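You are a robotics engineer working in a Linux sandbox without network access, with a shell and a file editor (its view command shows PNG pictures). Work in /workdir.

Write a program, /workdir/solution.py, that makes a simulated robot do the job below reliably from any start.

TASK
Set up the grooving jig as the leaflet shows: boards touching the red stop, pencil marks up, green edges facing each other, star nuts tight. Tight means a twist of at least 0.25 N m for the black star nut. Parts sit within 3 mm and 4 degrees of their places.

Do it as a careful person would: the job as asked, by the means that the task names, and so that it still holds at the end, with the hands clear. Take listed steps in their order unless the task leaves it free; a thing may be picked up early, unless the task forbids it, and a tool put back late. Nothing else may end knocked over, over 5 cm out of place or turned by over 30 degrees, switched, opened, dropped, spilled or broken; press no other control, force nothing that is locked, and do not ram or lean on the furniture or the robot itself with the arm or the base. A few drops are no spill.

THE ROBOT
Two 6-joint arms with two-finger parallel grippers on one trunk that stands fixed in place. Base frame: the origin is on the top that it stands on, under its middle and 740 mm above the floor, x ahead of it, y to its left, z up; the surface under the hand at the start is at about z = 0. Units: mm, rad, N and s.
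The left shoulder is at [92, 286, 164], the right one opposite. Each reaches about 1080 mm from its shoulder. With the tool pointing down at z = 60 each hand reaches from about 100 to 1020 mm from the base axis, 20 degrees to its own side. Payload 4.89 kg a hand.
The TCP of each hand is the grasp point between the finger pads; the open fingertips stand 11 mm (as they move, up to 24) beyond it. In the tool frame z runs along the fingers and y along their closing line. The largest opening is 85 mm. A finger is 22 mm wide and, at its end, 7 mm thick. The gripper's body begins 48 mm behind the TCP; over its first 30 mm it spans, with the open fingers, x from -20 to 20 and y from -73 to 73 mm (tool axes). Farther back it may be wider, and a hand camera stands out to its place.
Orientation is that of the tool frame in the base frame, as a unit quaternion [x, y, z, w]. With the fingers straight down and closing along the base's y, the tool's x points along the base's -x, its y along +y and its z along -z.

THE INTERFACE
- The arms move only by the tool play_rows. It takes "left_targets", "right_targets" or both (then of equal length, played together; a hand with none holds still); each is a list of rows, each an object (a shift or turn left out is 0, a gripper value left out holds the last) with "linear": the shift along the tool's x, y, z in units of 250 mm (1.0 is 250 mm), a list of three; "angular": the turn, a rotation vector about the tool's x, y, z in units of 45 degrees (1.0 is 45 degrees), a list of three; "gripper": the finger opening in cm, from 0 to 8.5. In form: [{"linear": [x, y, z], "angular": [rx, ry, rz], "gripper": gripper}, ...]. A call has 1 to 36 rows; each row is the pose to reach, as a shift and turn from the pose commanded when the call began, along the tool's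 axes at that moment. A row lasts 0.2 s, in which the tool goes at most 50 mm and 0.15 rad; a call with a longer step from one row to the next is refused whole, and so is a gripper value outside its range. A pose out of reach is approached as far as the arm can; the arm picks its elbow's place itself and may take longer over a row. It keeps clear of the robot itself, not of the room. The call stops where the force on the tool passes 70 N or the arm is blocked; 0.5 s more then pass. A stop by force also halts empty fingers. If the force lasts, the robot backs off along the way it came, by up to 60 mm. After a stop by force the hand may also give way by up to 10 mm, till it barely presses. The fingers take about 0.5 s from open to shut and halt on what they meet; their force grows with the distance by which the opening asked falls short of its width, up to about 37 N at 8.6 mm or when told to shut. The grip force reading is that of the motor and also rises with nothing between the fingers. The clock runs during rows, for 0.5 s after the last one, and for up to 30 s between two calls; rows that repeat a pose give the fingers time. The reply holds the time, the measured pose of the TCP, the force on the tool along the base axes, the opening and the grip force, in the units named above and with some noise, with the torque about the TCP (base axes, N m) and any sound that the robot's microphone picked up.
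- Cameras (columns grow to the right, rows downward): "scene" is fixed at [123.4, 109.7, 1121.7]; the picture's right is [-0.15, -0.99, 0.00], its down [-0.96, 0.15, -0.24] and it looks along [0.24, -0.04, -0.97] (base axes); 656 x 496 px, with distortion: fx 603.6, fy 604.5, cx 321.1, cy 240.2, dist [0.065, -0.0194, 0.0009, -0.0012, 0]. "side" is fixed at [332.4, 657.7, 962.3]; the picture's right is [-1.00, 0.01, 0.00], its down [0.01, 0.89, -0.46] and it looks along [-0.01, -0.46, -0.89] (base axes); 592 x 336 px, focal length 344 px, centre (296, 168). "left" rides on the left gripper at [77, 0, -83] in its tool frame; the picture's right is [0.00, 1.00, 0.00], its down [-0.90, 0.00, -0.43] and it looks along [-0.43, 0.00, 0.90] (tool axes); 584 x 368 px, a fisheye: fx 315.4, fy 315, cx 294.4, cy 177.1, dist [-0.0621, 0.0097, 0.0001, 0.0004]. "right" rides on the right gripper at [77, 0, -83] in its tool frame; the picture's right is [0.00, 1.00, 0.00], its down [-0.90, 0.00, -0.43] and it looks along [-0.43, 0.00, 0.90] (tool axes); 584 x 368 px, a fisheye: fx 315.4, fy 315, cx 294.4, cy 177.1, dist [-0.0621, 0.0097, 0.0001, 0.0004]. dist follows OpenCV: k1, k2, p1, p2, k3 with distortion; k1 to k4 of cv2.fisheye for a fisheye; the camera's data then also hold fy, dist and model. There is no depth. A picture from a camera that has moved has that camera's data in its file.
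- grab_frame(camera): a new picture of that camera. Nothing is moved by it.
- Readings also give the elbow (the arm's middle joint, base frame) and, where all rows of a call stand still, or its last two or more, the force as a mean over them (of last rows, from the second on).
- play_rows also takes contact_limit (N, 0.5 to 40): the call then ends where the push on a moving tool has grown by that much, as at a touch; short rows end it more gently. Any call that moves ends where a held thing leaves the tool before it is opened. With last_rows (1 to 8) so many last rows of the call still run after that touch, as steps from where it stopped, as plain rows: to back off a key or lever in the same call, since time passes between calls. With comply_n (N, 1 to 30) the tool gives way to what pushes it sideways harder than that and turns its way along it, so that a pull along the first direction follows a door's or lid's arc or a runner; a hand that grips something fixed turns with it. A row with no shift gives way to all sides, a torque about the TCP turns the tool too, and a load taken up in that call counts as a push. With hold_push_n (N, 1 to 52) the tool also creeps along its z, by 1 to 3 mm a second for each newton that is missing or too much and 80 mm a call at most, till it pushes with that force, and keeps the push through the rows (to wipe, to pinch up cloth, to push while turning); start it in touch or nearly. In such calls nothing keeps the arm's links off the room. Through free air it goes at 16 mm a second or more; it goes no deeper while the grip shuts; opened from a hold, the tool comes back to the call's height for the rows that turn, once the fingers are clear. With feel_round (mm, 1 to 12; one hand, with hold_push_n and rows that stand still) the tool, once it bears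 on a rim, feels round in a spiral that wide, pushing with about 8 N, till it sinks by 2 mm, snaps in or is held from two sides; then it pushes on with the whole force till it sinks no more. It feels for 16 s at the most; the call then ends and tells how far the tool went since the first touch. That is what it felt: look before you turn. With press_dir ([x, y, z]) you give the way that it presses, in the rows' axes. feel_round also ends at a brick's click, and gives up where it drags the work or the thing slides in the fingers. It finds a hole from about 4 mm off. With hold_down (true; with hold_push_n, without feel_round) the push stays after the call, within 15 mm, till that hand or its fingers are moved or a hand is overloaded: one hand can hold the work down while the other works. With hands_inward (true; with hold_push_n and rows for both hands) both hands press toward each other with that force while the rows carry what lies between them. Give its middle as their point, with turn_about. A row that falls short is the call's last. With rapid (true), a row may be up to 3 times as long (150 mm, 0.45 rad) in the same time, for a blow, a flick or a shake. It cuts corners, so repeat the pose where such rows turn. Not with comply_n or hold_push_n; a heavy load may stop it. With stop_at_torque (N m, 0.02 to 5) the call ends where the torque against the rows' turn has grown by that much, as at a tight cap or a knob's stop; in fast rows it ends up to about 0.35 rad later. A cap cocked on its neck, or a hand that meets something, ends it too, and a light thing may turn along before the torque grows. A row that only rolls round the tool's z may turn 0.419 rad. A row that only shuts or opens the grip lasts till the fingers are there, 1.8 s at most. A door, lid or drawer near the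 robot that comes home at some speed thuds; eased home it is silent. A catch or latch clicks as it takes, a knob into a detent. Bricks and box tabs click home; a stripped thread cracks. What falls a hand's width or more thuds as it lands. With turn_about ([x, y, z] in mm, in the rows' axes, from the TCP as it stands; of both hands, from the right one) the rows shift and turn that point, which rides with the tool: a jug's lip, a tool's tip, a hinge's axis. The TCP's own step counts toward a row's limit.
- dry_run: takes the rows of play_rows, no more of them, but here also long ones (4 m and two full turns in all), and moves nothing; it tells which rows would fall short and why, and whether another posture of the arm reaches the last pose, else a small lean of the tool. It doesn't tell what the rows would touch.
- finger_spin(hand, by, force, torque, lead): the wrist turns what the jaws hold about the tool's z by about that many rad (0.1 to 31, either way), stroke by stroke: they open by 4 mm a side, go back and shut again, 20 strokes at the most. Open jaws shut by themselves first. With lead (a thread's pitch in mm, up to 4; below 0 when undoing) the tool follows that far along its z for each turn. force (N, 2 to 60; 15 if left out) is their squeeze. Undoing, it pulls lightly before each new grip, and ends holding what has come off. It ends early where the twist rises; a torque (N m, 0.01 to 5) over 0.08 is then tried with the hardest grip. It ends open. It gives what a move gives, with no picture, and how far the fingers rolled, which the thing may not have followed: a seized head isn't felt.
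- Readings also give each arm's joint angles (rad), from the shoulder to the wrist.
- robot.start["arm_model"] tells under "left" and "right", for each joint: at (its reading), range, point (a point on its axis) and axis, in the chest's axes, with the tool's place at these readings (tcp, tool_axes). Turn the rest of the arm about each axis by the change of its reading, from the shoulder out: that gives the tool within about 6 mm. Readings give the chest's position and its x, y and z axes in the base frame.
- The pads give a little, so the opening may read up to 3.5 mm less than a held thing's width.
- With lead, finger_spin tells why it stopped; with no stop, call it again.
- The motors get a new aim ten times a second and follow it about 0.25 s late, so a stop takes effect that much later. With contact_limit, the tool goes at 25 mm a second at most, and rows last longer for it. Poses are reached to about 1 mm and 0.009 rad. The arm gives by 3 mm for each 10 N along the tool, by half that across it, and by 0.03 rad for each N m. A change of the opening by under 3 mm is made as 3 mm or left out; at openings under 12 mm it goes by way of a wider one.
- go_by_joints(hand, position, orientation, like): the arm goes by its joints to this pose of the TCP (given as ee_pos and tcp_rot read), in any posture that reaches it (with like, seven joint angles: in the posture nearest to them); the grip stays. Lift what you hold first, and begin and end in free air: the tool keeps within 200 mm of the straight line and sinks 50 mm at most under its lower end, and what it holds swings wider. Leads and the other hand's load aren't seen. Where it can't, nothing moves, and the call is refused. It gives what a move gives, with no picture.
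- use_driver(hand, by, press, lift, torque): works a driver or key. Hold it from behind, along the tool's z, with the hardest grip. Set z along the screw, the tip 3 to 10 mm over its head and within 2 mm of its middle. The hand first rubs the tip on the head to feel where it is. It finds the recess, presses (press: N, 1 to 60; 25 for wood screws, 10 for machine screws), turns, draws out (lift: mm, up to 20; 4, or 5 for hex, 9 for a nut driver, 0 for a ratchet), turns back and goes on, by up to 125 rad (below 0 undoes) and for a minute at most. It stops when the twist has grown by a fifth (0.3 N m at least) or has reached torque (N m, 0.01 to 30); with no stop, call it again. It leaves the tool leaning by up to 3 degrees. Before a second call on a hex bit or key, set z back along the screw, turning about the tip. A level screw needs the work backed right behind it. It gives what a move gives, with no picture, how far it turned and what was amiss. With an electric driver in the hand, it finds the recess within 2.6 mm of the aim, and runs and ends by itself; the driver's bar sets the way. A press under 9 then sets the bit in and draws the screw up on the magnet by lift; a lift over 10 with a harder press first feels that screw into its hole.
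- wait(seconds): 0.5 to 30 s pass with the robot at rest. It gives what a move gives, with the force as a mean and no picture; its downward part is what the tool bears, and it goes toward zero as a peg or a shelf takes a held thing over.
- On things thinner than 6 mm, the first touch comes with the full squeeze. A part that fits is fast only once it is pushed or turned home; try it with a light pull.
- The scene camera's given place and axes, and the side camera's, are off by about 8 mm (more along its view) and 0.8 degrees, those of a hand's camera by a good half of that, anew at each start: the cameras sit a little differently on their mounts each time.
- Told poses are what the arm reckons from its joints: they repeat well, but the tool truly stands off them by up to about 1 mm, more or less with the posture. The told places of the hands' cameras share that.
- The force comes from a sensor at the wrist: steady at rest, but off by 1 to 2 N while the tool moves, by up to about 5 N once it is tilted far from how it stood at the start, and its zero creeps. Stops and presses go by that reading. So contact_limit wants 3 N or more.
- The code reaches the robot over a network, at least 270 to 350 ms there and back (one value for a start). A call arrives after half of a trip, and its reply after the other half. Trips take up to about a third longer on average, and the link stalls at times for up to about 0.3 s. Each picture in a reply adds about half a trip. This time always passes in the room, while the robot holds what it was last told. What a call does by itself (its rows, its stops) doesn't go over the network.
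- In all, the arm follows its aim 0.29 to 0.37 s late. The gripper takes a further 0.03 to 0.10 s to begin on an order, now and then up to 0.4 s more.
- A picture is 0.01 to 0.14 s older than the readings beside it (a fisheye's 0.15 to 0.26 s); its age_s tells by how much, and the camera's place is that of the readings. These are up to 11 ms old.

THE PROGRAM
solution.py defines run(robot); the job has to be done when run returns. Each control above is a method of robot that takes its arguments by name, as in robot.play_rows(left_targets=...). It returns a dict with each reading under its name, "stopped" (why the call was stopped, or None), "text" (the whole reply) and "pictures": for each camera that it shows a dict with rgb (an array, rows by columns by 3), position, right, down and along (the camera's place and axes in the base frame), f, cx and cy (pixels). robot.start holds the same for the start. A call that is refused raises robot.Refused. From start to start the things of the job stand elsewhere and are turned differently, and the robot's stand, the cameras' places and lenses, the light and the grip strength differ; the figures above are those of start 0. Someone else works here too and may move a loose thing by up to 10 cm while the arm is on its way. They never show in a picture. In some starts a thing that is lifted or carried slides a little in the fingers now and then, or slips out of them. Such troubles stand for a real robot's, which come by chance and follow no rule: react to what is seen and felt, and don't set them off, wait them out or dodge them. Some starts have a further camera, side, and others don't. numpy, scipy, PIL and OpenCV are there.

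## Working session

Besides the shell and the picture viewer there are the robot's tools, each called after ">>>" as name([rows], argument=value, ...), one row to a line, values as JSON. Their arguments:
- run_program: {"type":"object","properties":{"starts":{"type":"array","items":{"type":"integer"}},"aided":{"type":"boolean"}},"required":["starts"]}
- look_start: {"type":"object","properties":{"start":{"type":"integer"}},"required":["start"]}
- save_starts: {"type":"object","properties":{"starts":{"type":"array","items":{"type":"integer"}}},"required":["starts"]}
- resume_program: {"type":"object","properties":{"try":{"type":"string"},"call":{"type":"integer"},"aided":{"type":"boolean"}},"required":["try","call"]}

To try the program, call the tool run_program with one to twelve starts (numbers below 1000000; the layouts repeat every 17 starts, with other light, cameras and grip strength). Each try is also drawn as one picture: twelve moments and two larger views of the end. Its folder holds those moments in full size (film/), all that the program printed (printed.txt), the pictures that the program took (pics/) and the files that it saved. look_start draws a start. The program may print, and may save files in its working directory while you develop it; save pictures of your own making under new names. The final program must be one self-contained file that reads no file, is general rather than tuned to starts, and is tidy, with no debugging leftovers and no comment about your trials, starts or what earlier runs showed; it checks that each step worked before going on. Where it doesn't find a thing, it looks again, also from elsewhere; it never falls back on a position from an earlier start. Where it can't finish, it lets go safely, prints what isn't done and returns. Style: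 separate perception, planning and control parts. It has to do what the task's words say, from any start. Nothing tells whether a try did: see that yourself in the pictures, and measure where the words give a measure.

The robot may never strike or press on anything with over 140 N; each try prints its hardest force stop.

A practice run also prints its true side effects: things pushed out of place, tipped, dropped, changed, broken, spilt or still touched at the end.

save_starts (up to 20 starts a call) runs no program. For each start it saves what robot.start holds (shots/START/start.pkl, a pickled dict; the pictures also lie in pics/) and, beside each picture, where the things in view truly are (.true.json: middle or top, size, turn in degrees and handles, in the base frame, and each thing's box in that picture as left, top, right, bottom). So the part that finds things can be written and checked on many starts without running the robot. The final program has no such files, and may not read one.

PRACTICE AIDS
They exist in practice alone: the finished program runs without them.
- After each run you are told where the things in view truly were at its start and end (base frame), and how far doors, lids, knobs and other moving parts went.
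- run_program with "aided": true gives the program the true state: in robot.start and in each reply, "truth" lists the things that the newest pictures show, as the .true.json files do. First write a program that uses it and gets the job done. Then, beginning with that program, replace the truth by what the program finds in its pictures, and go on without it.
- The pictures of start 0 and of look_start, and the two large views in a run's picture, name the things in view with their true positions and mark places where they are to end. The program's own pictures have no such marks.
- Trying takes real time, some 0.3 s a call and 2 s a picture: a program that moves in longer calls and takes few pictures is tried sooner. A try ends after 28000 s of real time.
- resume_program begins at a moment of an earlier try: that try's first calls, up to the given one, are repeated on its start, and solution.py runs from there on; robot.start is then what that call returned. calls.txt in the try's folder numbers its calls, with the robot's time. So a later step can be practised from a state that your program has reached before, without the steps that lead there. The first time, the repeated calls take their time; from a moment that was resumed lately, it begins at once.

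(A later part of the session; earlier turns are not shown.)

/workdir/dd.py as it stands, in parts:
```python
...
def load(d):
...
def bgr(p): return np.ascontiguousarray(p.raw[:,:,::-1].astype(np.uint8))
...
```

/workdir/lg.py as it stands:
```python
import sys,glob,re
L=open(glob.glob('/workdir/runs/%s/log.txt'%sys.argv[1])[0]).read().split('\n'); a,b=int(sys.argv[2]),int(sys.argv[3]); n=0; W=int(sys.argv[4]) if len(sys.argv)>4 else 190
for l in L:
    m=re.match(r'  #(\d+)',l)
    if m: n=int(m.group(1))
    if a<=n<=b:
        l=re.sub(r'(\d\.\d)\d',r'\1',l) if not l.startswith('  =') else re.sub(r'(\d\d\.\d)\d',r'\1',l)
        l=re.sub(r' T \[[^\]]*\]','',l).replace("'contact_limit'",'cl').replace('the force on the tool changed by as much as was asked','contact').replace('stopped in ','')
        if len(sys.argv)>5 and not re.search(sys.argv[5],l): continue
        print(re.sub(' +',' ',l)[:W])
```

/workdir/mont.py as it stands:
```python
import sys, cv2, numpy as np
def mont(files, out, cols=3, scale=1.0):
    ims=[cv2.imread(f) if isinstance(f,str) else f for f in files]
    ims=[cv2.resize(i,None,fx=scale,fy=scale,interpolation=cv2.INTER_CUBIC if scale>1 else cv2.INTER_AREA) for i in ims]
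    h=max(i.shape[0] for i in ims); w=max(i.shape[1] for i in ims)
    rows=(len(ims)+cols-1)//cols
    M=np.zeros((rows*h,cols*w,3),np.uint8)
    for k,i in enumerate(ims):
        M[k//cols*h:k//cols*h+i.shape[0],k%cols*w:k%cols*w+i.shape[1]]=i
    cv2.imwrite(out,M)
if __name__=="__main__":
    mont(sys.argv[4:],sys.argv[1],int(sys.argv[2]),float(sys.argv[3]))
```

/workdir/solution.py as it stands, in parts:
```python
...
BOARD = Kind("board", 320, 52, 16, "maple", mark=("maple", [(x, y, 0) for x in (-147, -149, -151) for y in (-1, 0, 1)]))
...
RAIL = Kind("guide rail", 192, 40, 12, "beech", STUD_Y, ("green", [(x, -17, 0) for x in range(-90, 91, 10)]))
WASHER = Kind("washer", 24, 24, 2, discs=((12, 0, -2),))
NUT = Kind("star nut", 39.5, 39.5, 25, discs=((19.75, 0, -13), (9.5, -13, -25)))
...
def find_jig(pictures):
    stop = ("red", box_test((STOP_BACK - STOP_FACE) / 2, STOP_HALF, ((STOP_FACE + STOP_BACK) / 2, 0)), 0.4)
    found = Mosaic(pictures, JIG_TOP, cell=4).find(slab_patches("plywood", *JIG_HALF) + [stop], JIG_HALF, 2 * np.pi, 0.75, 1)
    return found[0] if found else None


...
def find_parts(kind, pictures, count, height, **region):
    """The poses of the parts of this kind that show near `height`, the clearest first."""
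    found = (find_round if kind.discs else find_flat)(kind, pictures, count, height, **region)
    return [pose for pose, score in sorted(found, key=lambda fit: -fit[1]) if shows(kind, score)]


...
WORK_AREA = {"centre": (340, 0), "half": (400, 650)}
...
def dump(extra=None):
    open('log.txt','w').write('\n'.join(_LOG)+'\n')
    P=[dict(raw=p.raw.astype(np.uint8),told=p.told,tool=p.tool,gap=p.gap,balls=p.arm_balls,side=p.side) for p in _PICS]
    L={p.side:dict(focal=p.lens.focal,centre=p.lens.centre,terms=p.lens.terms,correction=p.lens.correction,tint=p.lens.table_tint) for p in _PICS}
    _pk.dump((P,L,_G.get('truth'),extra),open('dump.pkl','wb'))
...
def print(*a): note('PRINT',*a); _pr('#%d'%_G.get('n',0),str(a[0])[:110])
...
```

```bash
cd /workdir && cat > t_mem.py <<'E'
import resource,time
from dd import *
from solution import *
from builtins import print
def rss(): return resource.getrusage(0).ru_maxrss//1024
print('import',rss())
P,L,T,ex=pickle.load(open('runs/012_start5/dump.pkl','rb')); pickle.dump((P[:16],L,None,ex),open('/tmp/dump.pkl','wb')); del P
import os; 
if len(os.sys.argv)>1:
    pass
E
python3 t_mem.py; cat > t_mem.py <<'E'
import resource,time
from dd import *
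from solution import *
from builtins import print
def rss(): return resource.getrusage(0).ru_maxrss//1024
print('import',rss())
pics,T,ex=load('/tmp'); print('loaded',rss())
t=time.time(); j=find_jig(pics[:4]); print('jig',rss(),time.time()-t)
for k,h in ((BOARD,16),(RAIL,12),(NUT,18),(WASHER,19)):
    t=time.time(); r=find_parts(k,pics,10 if k.discs else 4,h,**WORK_AREA); print(k.name,len(r),rss(),round(time.time()-t,1))
E
python3 t_mem.py; python3 lg.py 012_start5 44 70 170 | grep -v "look"
```

```text
import 80
import 80
loaded 136
jig 165 1.1843607425689697
board 2 238 1.2
guide rail 2 238 1.3
star nut 4 298 11.0
washer 4 399 5.8
 = measure_again board, pic18, <280.1 132.0 16.0 y175.1 t0.00> -> <280.0 132.3 16.0 y175.1 t0.00> 0.0s
 #45 t123.8 r 4r <280.1 132.4 54.7 y-4.9 t180.0> F [0. 0.1 0.4] gap 70.0 0.0 
 = measure_again board, pic19, <280.0 132.3 16.0 y175.1 t0.00> -> <280.0 132.0 16.0 y175.1 t0.00> 0.0s
 #47 t126.9 r 8r {cl: 4.0} <280.0 132.6 27.6 y-4.9 t180.0> F [ 0.2 -0.5 0.4] gap 70.0 0.1 
 #48 t128.6 r 2r <279.9 132.4 27.8 y-4.9 t179.8> F [-0.3 -0.8 1.5] gap 52.0 37.5 
 #49 t131.1 r 7r <279.6 132.0 127.9 y-4.9 t180.0> F [ 0.4 -0.1 -1.6] gap 52.0 37.9 
 = fit_held_flat board, pic20, <279.7 131.6 116.1 y175.1 t0.11> -> (<279.7 131.7 115.9 y175.1 t0.12>, 1.00) 0.0s
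< take right
> lay right, <-8.0 32.5 16.0 y-0.0 t0.0>
> line_up right, <-8.0 32.5 16.0 y-0.0 t0.0>, 40, 1.2
 #51 t133.4 r 13r <284.5 68.9 128.4 y-25.4 t179.6> F [0.4 0.1 0.3] gap 42.0 0.2 STOP row 4 (right hand): the held thing left the tool; the commanded pose is now the measu
 TEXT heard: thud
! Setback in line_up row 4 (right hand): the held thing left the tool; the commanded pose is now the measured one
! Setback in lay row 4 (right hand): the held thing left the tool; the commanded pose is now the measured one
PRINT board 1: row 4 (right hand): the held thing left the tool; the commanded pose is now the measured one
> clear_hands 
 #52 t134.9 r 2r <284.3 68.5 130.0 y-25.2 t179.7> F [ 0.1 -0.3 0.1] gap 42.0 0.0 
> examine board<398.8 216.3 16.0 y-179.9 t0.0>
 #53 t143.3 r 36r <300.2 -720.3 449.6 y134.1 t179.8> F [-0.1 -0.2 0.2] gap 85.2 0.0 
 #54 t145.3 r 4r <299.9 -720.3 399.5 y134.2 t179.8> F [0.2 0. 0.6] gap 85.2 0.1 
 #55 t149.4 l 15r <398.0 215.6 148.1 y-148.6 t179.7> F [-0.4 0. 0.9] gap 85.2 0.0 
 #57 t153.7 l 14r <398.8 216.3 147.9 y-58.4 t179.8> F [-0.2 0. 0.3] gap 85.2 0.0 
 = fit_lying board, (pic21, pic22), <398.8 216.3 16.0 y-179.9 t0.00> -> (<400.2 215.8 16.0 y-179.9 t0.00>, 0.99) 0.1s
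 = measure_lying board, (pic21, pic22), <398.8 216.3 16.0 y-179.9 t0.00> -> <400.2 215.8 16.0 y-179.9 t0.00> 0.1s
> take Grip(left board<400.2 215.8 16.0 y-179.9 t0.0> hold<0.0 0.0 11.0 y180.0 t180.0> o70)
 #59 t162.7 l 36r <400.8 215.8 129.9 y20.0 t179.7> F [0.1 0.5 0.8] gap 70.3 0.1 
 #60 t164.6 l 4r <400.6 215.5 128.4 y0.2 t179.7> F [ 0.3 -0.2 -0.1] gap 70.3 0.1 
 = measure_again board, pic23, <400.2 215.8 16.0 y-179.9 t0.00> -> <399.8 216.2 16.0 y179.9 t0.00> 0.0s
 #62 t167.1 l 4r <399.7 217.2 55.2 y0.2 t179.7> F [0.3 0.4 0.9] gap 70.3 0.1 
 = measure_again board, pic24, <399.8 216.2 16.0 y179.9 t0.00> -> <399.8 215.9 16.0 y179.9 t0.00> 0.0s
 #64 t170.5 l 9r {cl: 4.0} <399.7 215.8 27.2 y-0.2 t179.8> F [0. 0.2 0.8] gap 70.3 0.0 
 #65 t172.1 l 2r <400.0 215.8 27.4 y-0.3 t179.8> F [-0.9 0.5 3.3] gap 52.0 36.6 
 #66 t174.6 l 7r <400.3 215.6 128.0 y-0.2 t179.5> F [-0.1 0.2 -1.8] gap 52.0 36.7 
 = fit_held_flat board, pic25, <400.0 215.6 116.6 y-179.9 t0.41> -> (<400.0 215.7 116.7 y179.9 t0.35>, 1.00) 0.0s
< take left
> lay left, <-8.0 32.5 16.0 y-0.0 t0.0>
> line_up left, <-8.0 32.5 16.0 y-0.0 t0.0>, 40, 1.2
 #68 t183.2 l 36r <297.5 -128.1 126.9 y-89.9 t179.5> F [-0.1 0.4 0.2] gap 42.4 0.0 STOP row 36 (left hand): the held thing left the tool; the commanded pose is now the me
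! Setback in line_up row 36 (left hand): the held thing left the tool; the commanded pose is now the measured one
! Setback in lay row 36 (left hand): the held thing left the tool; the commanded pose is now the measured one
PRINT board 1: row 36 (left hand): the held thing left the tool; the commanded pose is now the measured one
> clear_hands 
 #69 t184.8 l 2r <297.6 -128.1 130.1 y-90.0 t179.5> F [-0.2 0.5 0.2] gap 42.4 0.0 
 #70 t189.3 l 17r <259.6 420.0 370.0 y-179.8 t154.9> F [-0.2 -0.8 0.6] gap 85.2 0.0 
```

```bash
cd /workdir && python3 lg.py 012_start5 76 160 200 | grep -v "look\|= fit_lying\|= measure_again\|! Setback\|find_round\|fit_jig" | cut -c1-200 | head -120
```

```text
 #76 t200.4 l 13r <300.5 719.9 400.5 y-134.1 t180.0> F [ 0.2 -0.2 0.5] gap 85.2 0.1 
 #77 t203.7 r 11r <259.4 -420.4 369.6 y-179.7 t154.3> F [1.3 0.2 0.6] gap 85.2 0.2 
 #79 t207.4 r 10r <339.6 -89.8 369.4 y-179.7 t154.3> F [1.1 0.2 0.3] gap 85.2 0.0 
 #81 t210.6 r 8r <469.9 -301.1 370.2 y180.0 t154.7> F [0.9 0.4 0.6] gap 85.2 0.1 
> take_stock (pic26, pic27, pic28, pic29, pic30, pic31)
 = find_flat board, (pic26, pic27, pic28, pic29, pic30, pic31), 4, 16 -> ((<280.2 119.4 16.0 y172.6 t0.00>, 1.00), (<318.2 -117.6 41.8 y76.7 t2.59>, 0.93)) 2.1s
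 = find_flat fence strip, (pic26, pic27, pic28, pic29, pic30, pic31), 4, 16 -> ((<414.7 362.6 16.0 y0.06 t0.00>, 0.96), (<334.6 -355.9 16.0 y1.54 t0.00>, 0.95)) 0.6s
 = find_flat guide rail, (pic26, pic27, pic28, pic29, pic30, pic31), 4, 12 -> ((<350.8 -429.0 12.0 y1.97 t0.00>, 0.97), (<340.4 -492.9 12.0 y0.13 t0.00>, 0.96)) 0.9s
 = find_flat hardware board, (pic26, pic27, pic28, pic29, pic30, pic31), 1, 9 -> ((<494.7 -119.7 9.00 y-89.9 t0.00>, 0.90)) 0.5s
STOCK board<280.2 119.4 16.0 y172.6 t0.0> board<318.2 -117.6 41.8 y76.7 t2.5> fence strip<414.7 362.6 16.0 y0.0 t0.0> fence strip<334.6 -355.9 16.0 y1.5 t0.0> guide rail<350.8 -429.0 12.0 y1.9 t0.0> g
> examine board<318.2 -117.6 41.8 y76.7 t2.5>
 #83 t230.3 r 9r <317.9 -116.6 173.6 y153.0 t179.7> F [ 0.3 -0.4 0.6] gap 85.2 0.1 
 #85 t233.3 r 7r <318.7 -117.1 173.7 y-116.9 t179.8> F [0.5 0. 0.4] gap 85.2 0.1 
 = measure_lying board, (pic32, pic33), <318.2 -117.6 41.8 y76.7 t2.59> -> <318.6 -117.4 40.8 y76.8 t2.58> 0.7s
> take Grip(right board<318.6 -117.4 40.8 y76.8 t2.5> hold<0.0 0.0 11.0 y180.0 t180.0> o70)
 #87 t236.6 r 5r <318.7 -117.4 152.0 y-103.1 t177.6> F [ 0.1 -0.1 0.8] gap 70.3 0.0 
 #89 t239.0 r 4r <318.3 -118.1 79.5 y-103.1 t177.3> F [-0.3 -0.2 0.7] gap 70.3 0.0 
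 #91 t242.3 r 8r {cl: 4.0} <319.0 -117.9 51.9 y-103.1 t177.3> F [ 0.1 -0.2 0.5] gap 70.3 0.0 
 #92 t244.0 r 2r <319.0 -117.8 52.1 y-103.1 t177.3> F [ 0.2 -0.3 0.5] gap 52.0 37.0 
 #93 t246.5 r 7r <318.6 -117.7 152.5 y-103.2 t177.3> F [ 0.1 -0.1 -1.6] gap 52.0 37.1 
 = fit_held_flat board, pic36, <318.2 -117.2 141.2 y76.7 t2.58> -> (<318.2 -117.2 141.3 y76.7 t2.54>, 0.97) 0.0s
< take right
> lay right, <-8.0 32.5 16.0 y-0.0 t0.0>
> line_up right, <-8.0 32.5 16.0 y-0.0 t0.0>, 40, 1.2
 #95 t248.9 r 4r <297.2 -127.3 128.2 y-89.8 t179.8> F [ 0.4 0. -1.1] gap 52.0 36.8 
 = fit_held_flat board, pic37, <296.8 -127.3 117.0 y90.1 t0.10> -> (<296.8 -127.3 116.8 y90.0 t0.26>, 1.00) 0.0s
 #97 t251.2 r 3r <297.2 -127.6 85.3 y-90.0 t179.8> F [-0.2 -0.2 -1.1] gap 52.0 37.1 
 = fit_held_flat board, pic38, <296.8 -127.6 73.9 y89.9 t0.26> -> (<296.6 -127.6 74.0 y90.0 t0.10>, 0.98) 0.0s
< line_up <297.6 -127.6 45.1 y-89.7 t179.9>
 #99 t253.2 r 2r <297.3 -127.7 64.9 y-90.0 t179.8> F [ 0.3 -0.3 -1.2] gap 52.0 36.7 
 #100 t256.0 r 7r {cl: 4.0} <297.5 -127.6 45.3 y-90.0 t179.8> F [-0.1 -0.3 -1.6] gap 52.0 37.2 STOP row 7 (right hand): contact; the commanded pose now lies on the row's line, as far along as t
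 #101 t257.6 r 2r <297.5 -127.5 45.1 y-90.0 t179.8> F [ 0. -0.2 0.2] gap 56.4 0.1 
 #102 t260.3 r 7r <297.8 -127.0 146.0 y-90.0 t179.8> F [0. 0. 0.2] gap 56.4 0.1 
> see_to slot:board[ 0. 26.]
 #103 t265.0 r 18r <350.1 -119.1 204.5 y-179.8 t147.4> F [1. 0.2 0.4] gap 85.2 0.1 
 = measure_placed board, pic39, <297.2 -128.0 33.9 y90.2 t0.03>, () -> <297.2 -127.8 33.7 y90.1 t0.06> 0.0s
INSPECT board<-7.8 32.5 15.8 y-0.0 t0.0> unseen 2
< insist True
> insist board 2, partial
> examine board<280.2 119.4 16.0 y172.6 t0.0>
 #105 t268.8 r 10r <280.7 120.2 148.4 y153.1 t179.7> F [-0.1 -0.6 0.2] gap 85.2 0.1 
 #107 t273.4 r 14r <279.8 119.3 148.3 y-116.9 t179.5> F [ 0.1 -0.4 0.4] gap 85.2 0.1 
 = measure_lying board, (pic40, pic41), <280.2 119.4 16.0 y172.6 t0.00> -> <280.8 119.7 16.0 y172.7 t0.00> 0.1s
> take Grip(right board<280.8 119.7 16.0 y172.7 t0.0> hold<0.0 0.0 11.0 y180.0 t180.0> o70)
 #109 t278.3 r 16r <280.5 120.2 127.4 y-7.2 t179.6> F [ 0.2 -0.3 0.5] gap 70.3 0.0 
 #111 t280.7 r 4r <280.8 119.7 55.3 y-7.3 t179.6> F [-0.2 0. 0.4] gap 70.3 0.0 
 #113 t284.1 r 9r {cl: 4.0} <280.6 119.8 27.3 y-7.3 t179.8> F [ 0.3 -0.2 0.4] gap 70.3 0.1 
 #114 t285.8 r 2r <280.6 119.7 27.3 y-7.3 t179.7> F [ 0.2 -0.3 1. ] gap 52.0 36.4 
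 #115 t288.3 r 7r <280.8 119.7 127.8 y-7.3 t179.8> F [ 0.3 -0.2 -1.7] gap 52.0 37.2 
 = fit_held_flat board, pic44, <281.2 119.7 116.5 y172.7 t0.11> -> (<281.2 119.4 116.0 y172.7 t0.13>, 1.00) 0.0s
< take right
> lay right, <-8.0 -32.5 16.0 y-0.0 t0.0>
> line_up right, <-8.0 -32.5 16.0 y-0.0 t0.0>, 40, 1.2
 #117 t292.5 r 13r <362.0 -127.5 128.0 y-89.8 t179.8> F [ 0.2 -0.1 -1.4] gap 52.0 36.4 
 = fit_held_flat board, pic45, <361.7 -127.9 116.2 y90.2 t0.23> -> (<361.6 -127.8 111.9 y90.3 t0.30>, 0.97) 0.0s
 #119 t294.8 r 3r <362.2 -127.9 90.0 y-90.0 t179.6> F [ 0.2 0. -0.9] gap 52.0 36.8 
 = fit_held_flat board, pic46, <361.9 -128.2 73.9 y90.1 t0.10> -> (<362.1 -128.2 73.7 y90.1 t0.10>, 0.99) 0.0s
< line_up <362.6 -127.5 50.1 y-89.9 t179.7>
 #121 t296.9 r 2r <362.7 -127.8 69.7 y-90.0 t179.6> F [ 0.1 0. -1. ] gap 52.0 37.3 
 #122 t299.5 r 7r {cl: 4.0} <362.8 -127.5 50.3 y-90.0 t179.7> F [-0.1 0. -0.9] gap 52.0 36.7 STOP row 7 (right hand): contact; the commanded pose now lies on the row's line, as far along as t
 #123 t301.3 r 2r <362.8 -127.4 50.1 y-90.0 t179.7> F [0. 0.4 0.8] gap 56.4 0.1 
 #124 t303.8 r 7r <362.2 -127.5 151.1 y-90.0 t179.7> F [0.4 0.1 0.1] gap 56.4 0.1 
> see_to slot:board[ 0. -26.]
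 #125 t308.5 r 18r <349.4 -119.9 204.9 y-179.8 t147.7> F [1.1 0.5 0.5] gap 85.2 0.1 
 = measure_placed board, pic47, <362.1 -127.4 34.1 y90.2 t0.02>, () -> <362.2 -127.1 34.6 y90.2 t0.27> 0.0s
 = measure_placed board, pic47, <297.1 -127.5 34.1 y90.1 t0.02>, () -> <296.9 -127.5 34.0 y90.1 t0.05> 0.0s
INSPECT board<-7.7 -32.5 16.4 y-0.0 t0.2> board<-7.7 32.6 15.9 y-0.0 t0.0> unseen 2
< insist True
> insist fence strip 1, partial
> square_boards 
 #127 t310.6 r 2r <349.7 -119.5 205.1 y-179.7 t147.7> F [1.3 0.3 0.4] gap 85.2 0.1 
 = measure_placed board, pic48, <362.2 -127.2 34.1 y90.1 t0.02>, () -> <362.2 -127.0 34.4 y90.2 t0.25> 0.0s
 = measure_placed board, pic48, <297.0 -127.6 34.1 y90.1 t0.02>, () -> <297.0 -127.7 34.2 y90.1 t0.07> 0.0s
INSPECT board<-7.4 -32.6 16.2 y-0.0 t0.2> board<-7.8 32.6 16.0 y-0.0 t0.0> unseen 2
> push <0.0 74.8 4.0 y-90.0 t0.0>, 11.8, 66, 8
 #129 t313.7 r 7r <254.6 -120.2 100.9 y-179.6 t179.8> F [0.3 0. 0.6] gap 66.5 0.0 
 #131 t315.7 r 2r <255.3 -119.9 57.2 y-179.6 t179.8> F [0.4 0.2 0.6] gap 66.5 0.0 
 #132 t318.2 r 6r {cl: 4.0} <254.9 -120.0 38.8 y-179.6 t179.8> F [ 0.2 -0.1 0.7] gap 66.5 0.0 
 #133 t320.9 r 7r {cl: 8} <266.8 -119.6 38.2 y-179.6 t179.8> F [-1. -0.6 1.3] gap 66.5 0.3 
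 #134 t323.4 r 5r <262.3 -119.5 100.4 y-179.6 t179.8> F [ 0.2 -0.1 0.4] gap 66.5 0.1 
< push False
> push <0.0 -74.7 4.0 y90.0 t0.0>, 11.7, 66, 8
 #135 t329.8 r 25r <404.3 -119.8 101.1 y0.2 t179.8> F [-0.1 0.1 0.4] gap 66.5 0.1 
 #137 t332.6 r 2r <404.3 -119.7 57.4 y0.2 t179.8> F [0. 0.1 0.8] gap 66.5 0.0 
 #138 t335.1 r 6r {cl: 4.0} <404.9 -119.8 39.0 y0.2 t179.8> F [0.3 0. 0.8] gap 66.5 0.0 
 #139 t337.9 r 7r {cl: 8} <393.0 -119.9 39.5 y0.3 t179.8> F [ 1.1 -0.1 0.7] gap 66.5 0.0 
 #140 t340.4 r 5r <396.6 -120.4 101.3 y0.2 t179.8> F [ 0.3 -0.1 -0.1] gap 66.5 0.0 
< push False
> push <-186.8 26.0 4.0 y0.0 t0.0>, 19.3, 0, 8
 #141 t344.5 r 14r <304.1 -306.7 108.0 y-89.8 t179.8> F [0.4 0.3 0.6] gap 0.0 33.4 
 #143 t347.0 r 2r <303.7 -305.2 63.6 y-89.8 t179.8> F [-0.2 -0.2 0.6] gap 0.0 33.6 
 #144 t349.4 r 6r {cl: 4.0} <303.9 -305.2 46.1 y-89.8 t179.8> F [0.1 0.4 0.7] gap 0.0 33.1 
 #145 t352.9 r 11r {cl: 8} <304.2 -290.5 46.3 y-89.8 t179.7> F [ 0.3 -1.3 0.4] gap 0.0 30.6 STOP row 11 (right hand): contact; the commanded pose now lies on the row's line, as far along as 
 #146 t355.2 r 5r <304.5 -294.4 107.6 y-89.8 t179.7> F [0.4 0.1 0.4] gap 0.0 33.5 
< push True
> push <-186.4 -26.0 4.0 y0.0 t0.0>, 18.9, 0, 8
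 #147 t357.3 r 4r <356.7 -306.7 107.4 y-89.8 t179.5> F [-0.1 0.1 0.4] gap 0.0 33.2 
 #149 t360.1 r 2r <356.0 -304.4 64.3 y-89.8 t179.8> F [0.4 0.3 0.7] gap 0.0 32.6 
 #150 t362.1 r 6r {cl: 4.0} <356.3 -304.2 57.9 y-89.8 t179.8> F [-0.1 0.3 1.2] gap 0.0 33.0 STOP row 5 (right hand): contact; the commanded pose now lies on the row's line, as far along as t
PRINT fence strip 1: the fingers met something
> clear_hands 
 #151 t364.3 r 5r <356.1 -304.3 129.9 y-89.8 t179.8> F [0.6 0.4 0.5] gap 0.0 33.5 
> square_boards 
 #152 t369.2 r 18r <348.6 -119.0 204.0 y-179.6 t147.5> F [1.3 0.5 0.5] gap 84.8 0.1 
 = measure_placed board, pic53, <355.5 -127.2 34.1 y90.2 t0.00>, () -> <355.1 -126.1 34.2 y90.5 t0.05> 0.0s
 = measure_placed board, pic53, <303.4 -119.4 34.1 y90.2 t0.00>, () -> <303.3 -119.8 34.1 y90.5 t0.27> 0.0s
INSPECT board<-6.3 -25.6 16.1 y0.3 t0.0> board<0.0 26.1 16.0 y0.2 t0.2> unseen 2
> push <-185.3 -26.0 4.0 y0.0 t0.0>, 17.8, 0, 8
 #154 t375.1 r 18r <356.5 -305.4 107.4 y-89.8 t179.7> F [0.2 0.1 0.3] gap 0.0 32.8 
 #156 t377.5 r 2r <355.1 -303.0 63.5 y-89.8 t179.8> F [0.3 0.2 0.5] gap 0.0 32.7 
 #157 t379.9 r 6r {cl: 4.0} <355.9 -303.2 58.0 y-89.8 t179.8> F [ 0. -0.2 1.7] gap 0.0 33.1 STOP row 5 (right hand): contact; the commanded pose now lies on the row's line, as far along as t
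PRINT fence strip 1: the fingers met something
> clear_hands 
 #158 t382.2 r 5r <355.4 -302.9 129.4 y-89.8 t179.7> F [0.5 0.1 0.1] gap 0.0 33.0 
 #159 t386.9 r 17r <401.2 -540.3 369.6 y-179.8 t154.3> F [1. 1. 0.7] gap 85.2 0.1 
```

View /workdir/runs/012_start5/film.png

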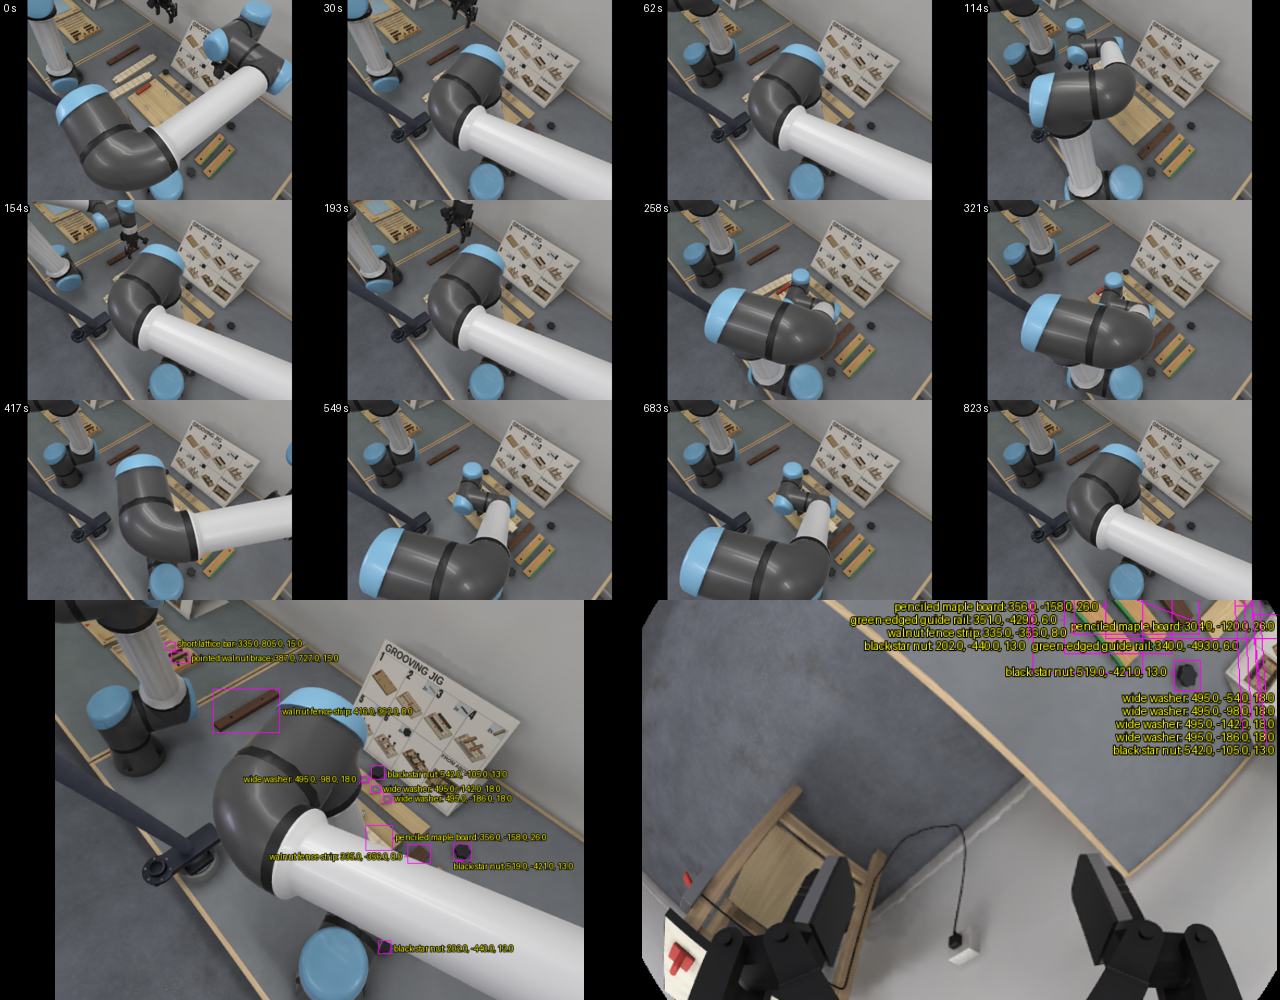

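```bash
cd /workdir && cat > sh.py <<'E'
import sys
from dd import *
pics,T,ex=load(sys.argv[1]); ims=[]
for n in sys.argv[2:]:
    im=bgr(pics[int(n)]); cv2.putText(im,n,(5,20),0,.7,(0,255,255),2); ims.append(im)
while len(ims)%2: ims.append(ims[0]*0)
cv2.imwrite('v/a.png',np.vstack([np.hstack(ims[k:k+2]) for k in range(0,len(ims),2)]))
E
python3 sh.py 012_start5 44 45 46 47; cat > tr.py <<'E'
import sys,pickle,glob
T=pickle.load(open(glob.glob('/workdir/runs/%s/dump.pkl'%sys.argv[1])[0],'rb'))[2]; a,b=int(sys.argv[2]),int(sys.argv[3]); last={}
for n,t in T:
    if a<=n<=b:
        o=['%s y%d t%d'%([int(v) for v in x['centre']],x['yaw'],x.get('tilt',0)) for x in t if sys.argv[4] in x['name']]
        new=[x for x in o if x not in last]
        for x in new: last[x]=1
        if new: print(n,*new)
E
python3 tr.py 012_start5 105 150 maple
```

```text
105 [281, 120, 8] y-8 t0 [297, -128, 26] y-90 t0
114 [281, 119, 8] y-7 t0
115 [281, 119, 108] y-7 t0
117 [362, -128, 104] y-90 t0
119 [362, -128, 66] y-90 t0
121 [363, -128, 45] y-90 t0
122 [363, -128, 26] y-90 t0
133 [304, -128, 26] y-90 t0
137 [367, -158, 26] y-90 t0
139 [356, -158, 26] y-90 t0
145 [304, -120, 26] y-90 t0
```

View /workdir/v/a.png

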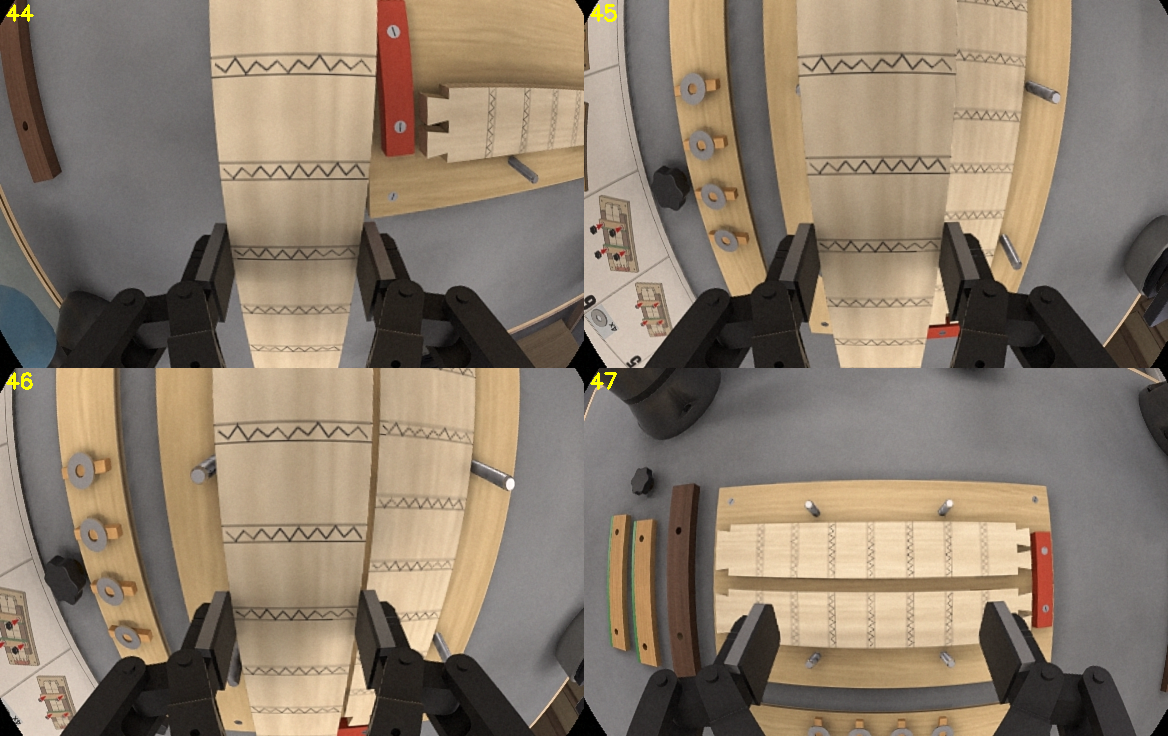

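```bash
cd /workdir && python3 lg.py 012_start5 226 234 200 | grep -v "look\|= fit_lying\|! Setback\|find_round\|fit_jig" | cut -c1-190; python3 tr.py 012_start5 220 306 strip;  python3 lg.py 012_start78 50 62 200 | grep -v "look\|= fit_lying\|! Setback\|find_round\|fit_jig" | cut -c1-190; python3 tr.py 012_start78 45 70 maple
```

```text
 #227 t637.3 r 7r <334.5 -356.4 147.7 y-107.9 t180.0> F [0.3 0.1 0.7] gap 85.2 0.0 
 = measure_lying fence strip, (pic76, pic77), <334.6 -356.1 16.0 y1.57 t0.00> -> <334.5 -356.2 16.0 y1.57 t0.00> 0.1s
> take Grip(right fence strip<334.5 -356.2 16.0 y1.5 t0.0> hold<0.0 0.0 13.4 y180.0 t180.0> o54)
 #229 t641.6 r 11r <335.0 -356.9 123.3 y-178.1 t179.8> F [ 0.3 -0.2 0.4] gap 54.4 0.0 
 = measure_again fence strip, pic78, <334.5 -356.2 16.0 y1.57 t0.00> -> <334.4 -356.3 16.0 y1.52 t0.00> 0.0s
 #231 t644.5 r 4r <334.8 -356.8 57.8 y-178.6 t180.0> F [ 0.3 -0.7 0.5] gap 54.4 0.1 
 = measure_again fence strip, pic79, <334.4 -356.3 16.0 y1.52 t0.00> -> <334.6 -356.0 16.0 y1.52 t0.00> 0.0s
 #233 t647.5 r 9r {cl: 4.0} <334.9 -356.8 47.9 y-178.6 t179.7> F [ 0.4 -0.1 1.3] gap 54.4 0.4 STOP row 6 (right hand): contact; the commanded pose now lies on the row's line, as far along as
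 #234 t649.3 r 2r <334.8 -356.8 48.0 y-178.7 t179.8> F [0.2 0.2 1.1] gap 54.4 0.0 
PRINT fence strip 1: the fingers did not get hold of the fence strip
> clear_hands 
220 [416, 362, 8] y0 t0 [335, -356, 8] y1 t0
 #50 t141.1 l 7r <412.3 225.4 128.0 y0.6 t179.7> F [-0.3 0.1 -0.8] gap 42.5 0.0 STOP row 7 (left hand): the held thing left the tool; the commanded pose is now the measured one
PRINT board 1: row 7 (left hand): the held thing left the tool; the commanded pose is now the measured one
> clear_hands 
 #51 t142.4 l 2r <412.4 225.6 130.0 y0.6 t179.7> F [ 0.3 0.1 -0.8] gap 42.5 0.0 
> examine board<367.9 308.8 16.0 y-179.7 t0.0>
 #52 t149.2 l 29r <367.8 308.4 148.1 y-148.6 t179.8> F [ 0.2 0.2 -0.6] gap 84.9 0.0 
 #54 t152.0 l 7r <368.1 309.1 147.7 y-58.4 t179.8> F [ 0. -0.1 -0.9] gap 84.9 0.1 
 = measure_lying board, (pic20, pic21), <367.9 308.8 16.0 y-179.7 t0.00> -> <368.5 309.1 16.0 y-179.8 t0.00> 0.1s
> take Grip(left board<368.5 309.1 16.0 y-179.8 t0.0> hold<0.0 0.0 11.0 y-0.0 t180.0> o70)
 #56 t157.1 l 18r <368.5 309.2 127.7 y-180.0 t179.8> F [-0.7 0.2 -0.2] gap 70.1 0.0 
 = measure_again board, pic22, <368.5 309.1 16.0 y-179.8 t0.00> -> <368.9 308.7 16.0 y-179.8 t0.00> 0.0s
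 #58 t159.4 l 4r <369.1 308.9 55.3 y-179.8 t179.8> F [ 0.3 -0.4 -1. ] gap 70.1 0.0 
 = measure_again board, pic23, <368.9 308.7 16.0 y-179.8 t0.00> -> <368.9 308.9 16.0 y-179.8 t0.00> 0.0s
 #60 t162.6 l 9r {cl: 4.0} <369.5 308.8 32.2 y-179.8 t179.7> F [0.5 0.3 0. ] gap 70.1 0.2 STOP row 9 (left hand): contact; the commanded pose now lies on the row's line, as far along as th
 #61 t164.0 l 2r <369.3 308.8 32.2 y-179.8 t179.7> F [ 0.7 0.5 -0.1] gap 70.1 0.7 
PRINT board 1: the fingers did not get hold of the board
> clear_hands 
 #62 t166.1 l 6r <368.9 308.8 129.6 y-179.8 t179.8> F [ 0.1 0.2 -1.2] gap 70.1 0.0 
45 [414, 225, 8] y1 t0 [369, 309, 8] y0 t0
49 [414, 226, 8] y1 t0
50 [408, 249, 8] y0 t0
```

```bash
cd /workdir && python3 lg.py 012_start78 236 262 200 | grep -v "look\|= fit_lying\|! Setback\|find_round\|fit_jig\|measure_placed" | cut -c1-220; python3 tr.py 012_start78 236 300 strip; python3 lg.py 012_start78 404 413 200 | grep -v "look\|= fit_lying\|! Setback\|find_round\|fit_jig\|refit" | cut -c1-190; python3 tr.py 012_start78 300 420 washer;  python3 lg.py 012_start78 654 660 260 INSPECT
```

```text
 #236 t598.8 l 3r <401.1 -20.8 88.1 y-90.1 t179.4> F [ 0. 0.1 -1.8] gap 36.0 39.6 
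 = fit_held_flat fence strip, pic80, <400.9 -20.3 74.5 y89.8 t0.38> -> (<401.0 -19.5 74.8 y89.9 t0.39>, 0.93) 0.0s
< line_up <401.2 -20.6 58.6 y-90.0 t179.6>
 #238 t601.7 l 5r {cl: 4.0} <401.3 -20.5 80.3 y-90.1 t179.4> F [-0.1 -0.3 -1.9] gap 36.0 38.9 
 #239 t604.2 l 7r {cl: 4.0} <401.3 -20.7 57.8 y-90.1 t179.4> F [-0.3 -0.5 -2.2] gap 36.0 39.7 
 #240 t606.1 l 2r <401.4 -20.7 57.9 y-90.1 t179.4> F [-0.1 -1.1 -1.2] gap 41.2 0.1 
 #241 t608.5 l 6r <401.1 -20.7 151.5 y-90.1 t179.4> F [-0.3 -0.3 -2.4] gap 41.2 0.0 
> see_to slot:fence strip[ 0. -71.]
 #242 t613.2 l 18r <349.4 -20.7 205.3 y-179.6 t147.7> F [ 0.9 0.4 -1.1] gap 85.2 0.0 
INSPECT board<0.2 26.4 15.8 y0.2 t0.1> board<0.7 -25.8 15.9 y0.1 t0.0> strip<0.4 -69.7 18.5 y0.1 t0.0> strip<-0.7 70.5 16.3 y0.1 t0.5> unseen 2
> press <-33.9 -69.8 18.5 y0.1 t0.0>
 #244 t618.8 l 18r <399.4 -54.1 130.7 y-89.6 t179.7> F [-0.1 0. -1.1] gap 0.0 33.7 
 #246 t621.4 l 4r <399.5 -54.0 76.7 y-89.6 t179.7> F [-0.1 -0.6 -0.4] gap 0.0 33.1 
 #247 t624.1 l 10r {cl: 12} <400.0 -54.4 57.8 y-89.6 t179.7> F [ 0.4 -1.1 0. ] gap 0.0 34.3 STOP row 9 (left hand): contact; the commanded pose now lies on the row's line, as far along as th
 #248 t626.3 l 5r <399.3 -53.9 128.0 y-89.6 t179.7> F [-0.2 -0.2 -1.5] gap 0.0 32.8 
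 #249 t631.0 l 18r <349.8 -20.8 204.5 y-179.5 t147.8> F [ 0.7 -0.1 -1.6] gap 85.2 0.0 
INSPECT board<0.4 26.4 15.8 y0.2 t0.0> board<0.7 -25.7 16.1 y0.1 t0.1> strip<0.3 -69.8 18.1 y0.1 t0.0> strip<-0.7 70.5 16.3 y0.1 t0.5> unseen 2
> press <-34.0 -69.8 18.1 y0.1 t0.0>
 #251 t636.7 l 18r <399.0 -54.9 129.8 y-89.8 t179.5> F [-0.5 -0.5 -0.6] gap 0.0 35.8 
 #253 t639.6 l 4r <399.1 -54.7 75.7 y-89.8 t179.7> F [ 0. -0.3 -0.9] gap 0.0 34.7 
 #254 t642.3 l 10r {cl: 12} <400.1 -54.0 57.8 y-89.8 t179.6> F [ 0.4 -1.1 0.3] gap 0.0 34.1 STOP row 9 (left hand): contact; the commanded pose now lies on the row's line, as far along as th
 #255 t644.5 l 5r <399.7 -53.9 127.5 y-89.8 t179.6> F [-0.3 -0.5 -1.1] gap 0.0 35.9 
 #256 t649.2 l 18r <349.6 -21.1 204.9 y-179.7 t147.4> F [ 0.2 0.5 -1.3] gap 85.2 0.1 
INSPECT board<0.2 26.3 15.7 y0.1 t0.1> board<0.8 -25.8 16.0 y0.1 t0.1> strip<0.1 -69.7 18.5 y0.1 t0.0> strip<0.2 70.5 16.1 y0.3 t0.1> unseen 2
> press <-34.2 -69.8 18.5 y0.1 t0.0>
 #258 t654.8 l 18r <399.1 -54.9 130.9 y-89.3 t179.6> F [-0.1 -0.5 -1.1] gap 0.0 30.2 
 #260 t657.5 l 4r <400.1 -54.2 76.2 y-89.8 t179.5> F [ 0.2 -0.6 -0.6] gap 0.0 30.5 
 #261 t660.2 l 10r {cl: 12} <400.0 -54.6 57.7 y-89.8 t179.7> F [ 0.4 -0.1 0.5] gap 0.0 29.9 STOP row 9 (left hand): contact; the commanded pose now lies on the row's line, as far along as th
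 #262 t662.3 l 5r <399.5 -54.3 127.8 y-89.8 t179.7> F [ 0.2 -0.8 -1.3] gap 0.0 30.4 
PRINT fence strip 2: it does not lie flat
> clear_hands 
236 [401, -20, 67] y90 t0 [259, -20, 26] y90 t0
238 [401, -20, 59] y90 t0
239 [401, -20, 36] y90 t0
240 [401, -20, 26] y90 t0
 #405 t996.7 r 14r <506.5 -22.8 97.2 y-112.4 t179.8> F [-0.5 0.3 0.2] gap 84.9 0.0 
 = measure_lying washer, (pic136, pic137), <506.5 -23.1 18.3 y118.1 t1.15> -> <507.2 -23.0 19.9 y150.0 t0.00> 0.2s
> take Grip(right washer<507.2 -23.0 19.9 y150.0 t0.0> hold<0.0 0.0 23.5 y-60.0 t180.0> o42)
 #407 t1003.2 r 22r <506.9 -22.5 117.2 y90.1 t179.8> F [0.1 0.6 0.2] gap 41.9 0.1 
 = measure_again washer, pic138, <507.2 -23.0 19.9 y150.0 t0.00> -> <507.0 -22.9 20.0 y150.0 t0.10> 0.1s
 #409 t1005.9 r 4r <506.8 -23.1 71.3 y90.3 t179.8> F [0.3 0.5 0.7] gap 41.9 0.1 
 = measure_again washer, pic139, <507.0 -22.9 20.0 y150.0 t0.10> -> <507.1 -22.9 20.0 y150.0 t0.06> 0.1s
 #411 t1009.9 r 10r {cl: 4.0} <507.1 -22.8 37.0 y90.3 t179.8> F [-0.1 0.3 0.3] gap 41.9 0.2 
 #412 t1012.0 r 2r <508.3 -22.2 43.4 y90.3 t179.8> F [0. 1.3 1.5] gap 13.9 0.1 STOP row 2 (right hand): the held thing left the tool; the commanded pose is now the measured one
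 #413 t1013.7 r 2r <508.3 -22.2 43.4 y90.3 t179.8> F [0.1 0.6 0.4] gap 41.9 0.1 
PRINT washer 1: the fingers did not get hold of the washer
> clear_hands 
300 [507, -22, 18] y-86 t0 [510, -66, 18] y-86 t0 [513, -110, 18] y-86 t0 [516, -154, 18] y-86 t0
412 [509, -22, 18] y-86 t0 [512, -66, 18] y-86 t0 [516, -110, 18] y-86 t0 [519, -154, 18] y-86 t0
INSPECT board<0.5 26.6 15.9 y0.0 t0.0> board<0.4 -25.5 15.9 y0.2 t0.0> strip<-0.0 -73.2 9.4 y0.0 t0.3> strip<-0.2 70.8 15.4 y0.0 t0.2> rail<61.9 -0.0 27.7 y-90.0 t0.0> rail<-62.0 0.0 27.9 y90.2 t0.0> unseen 2
```

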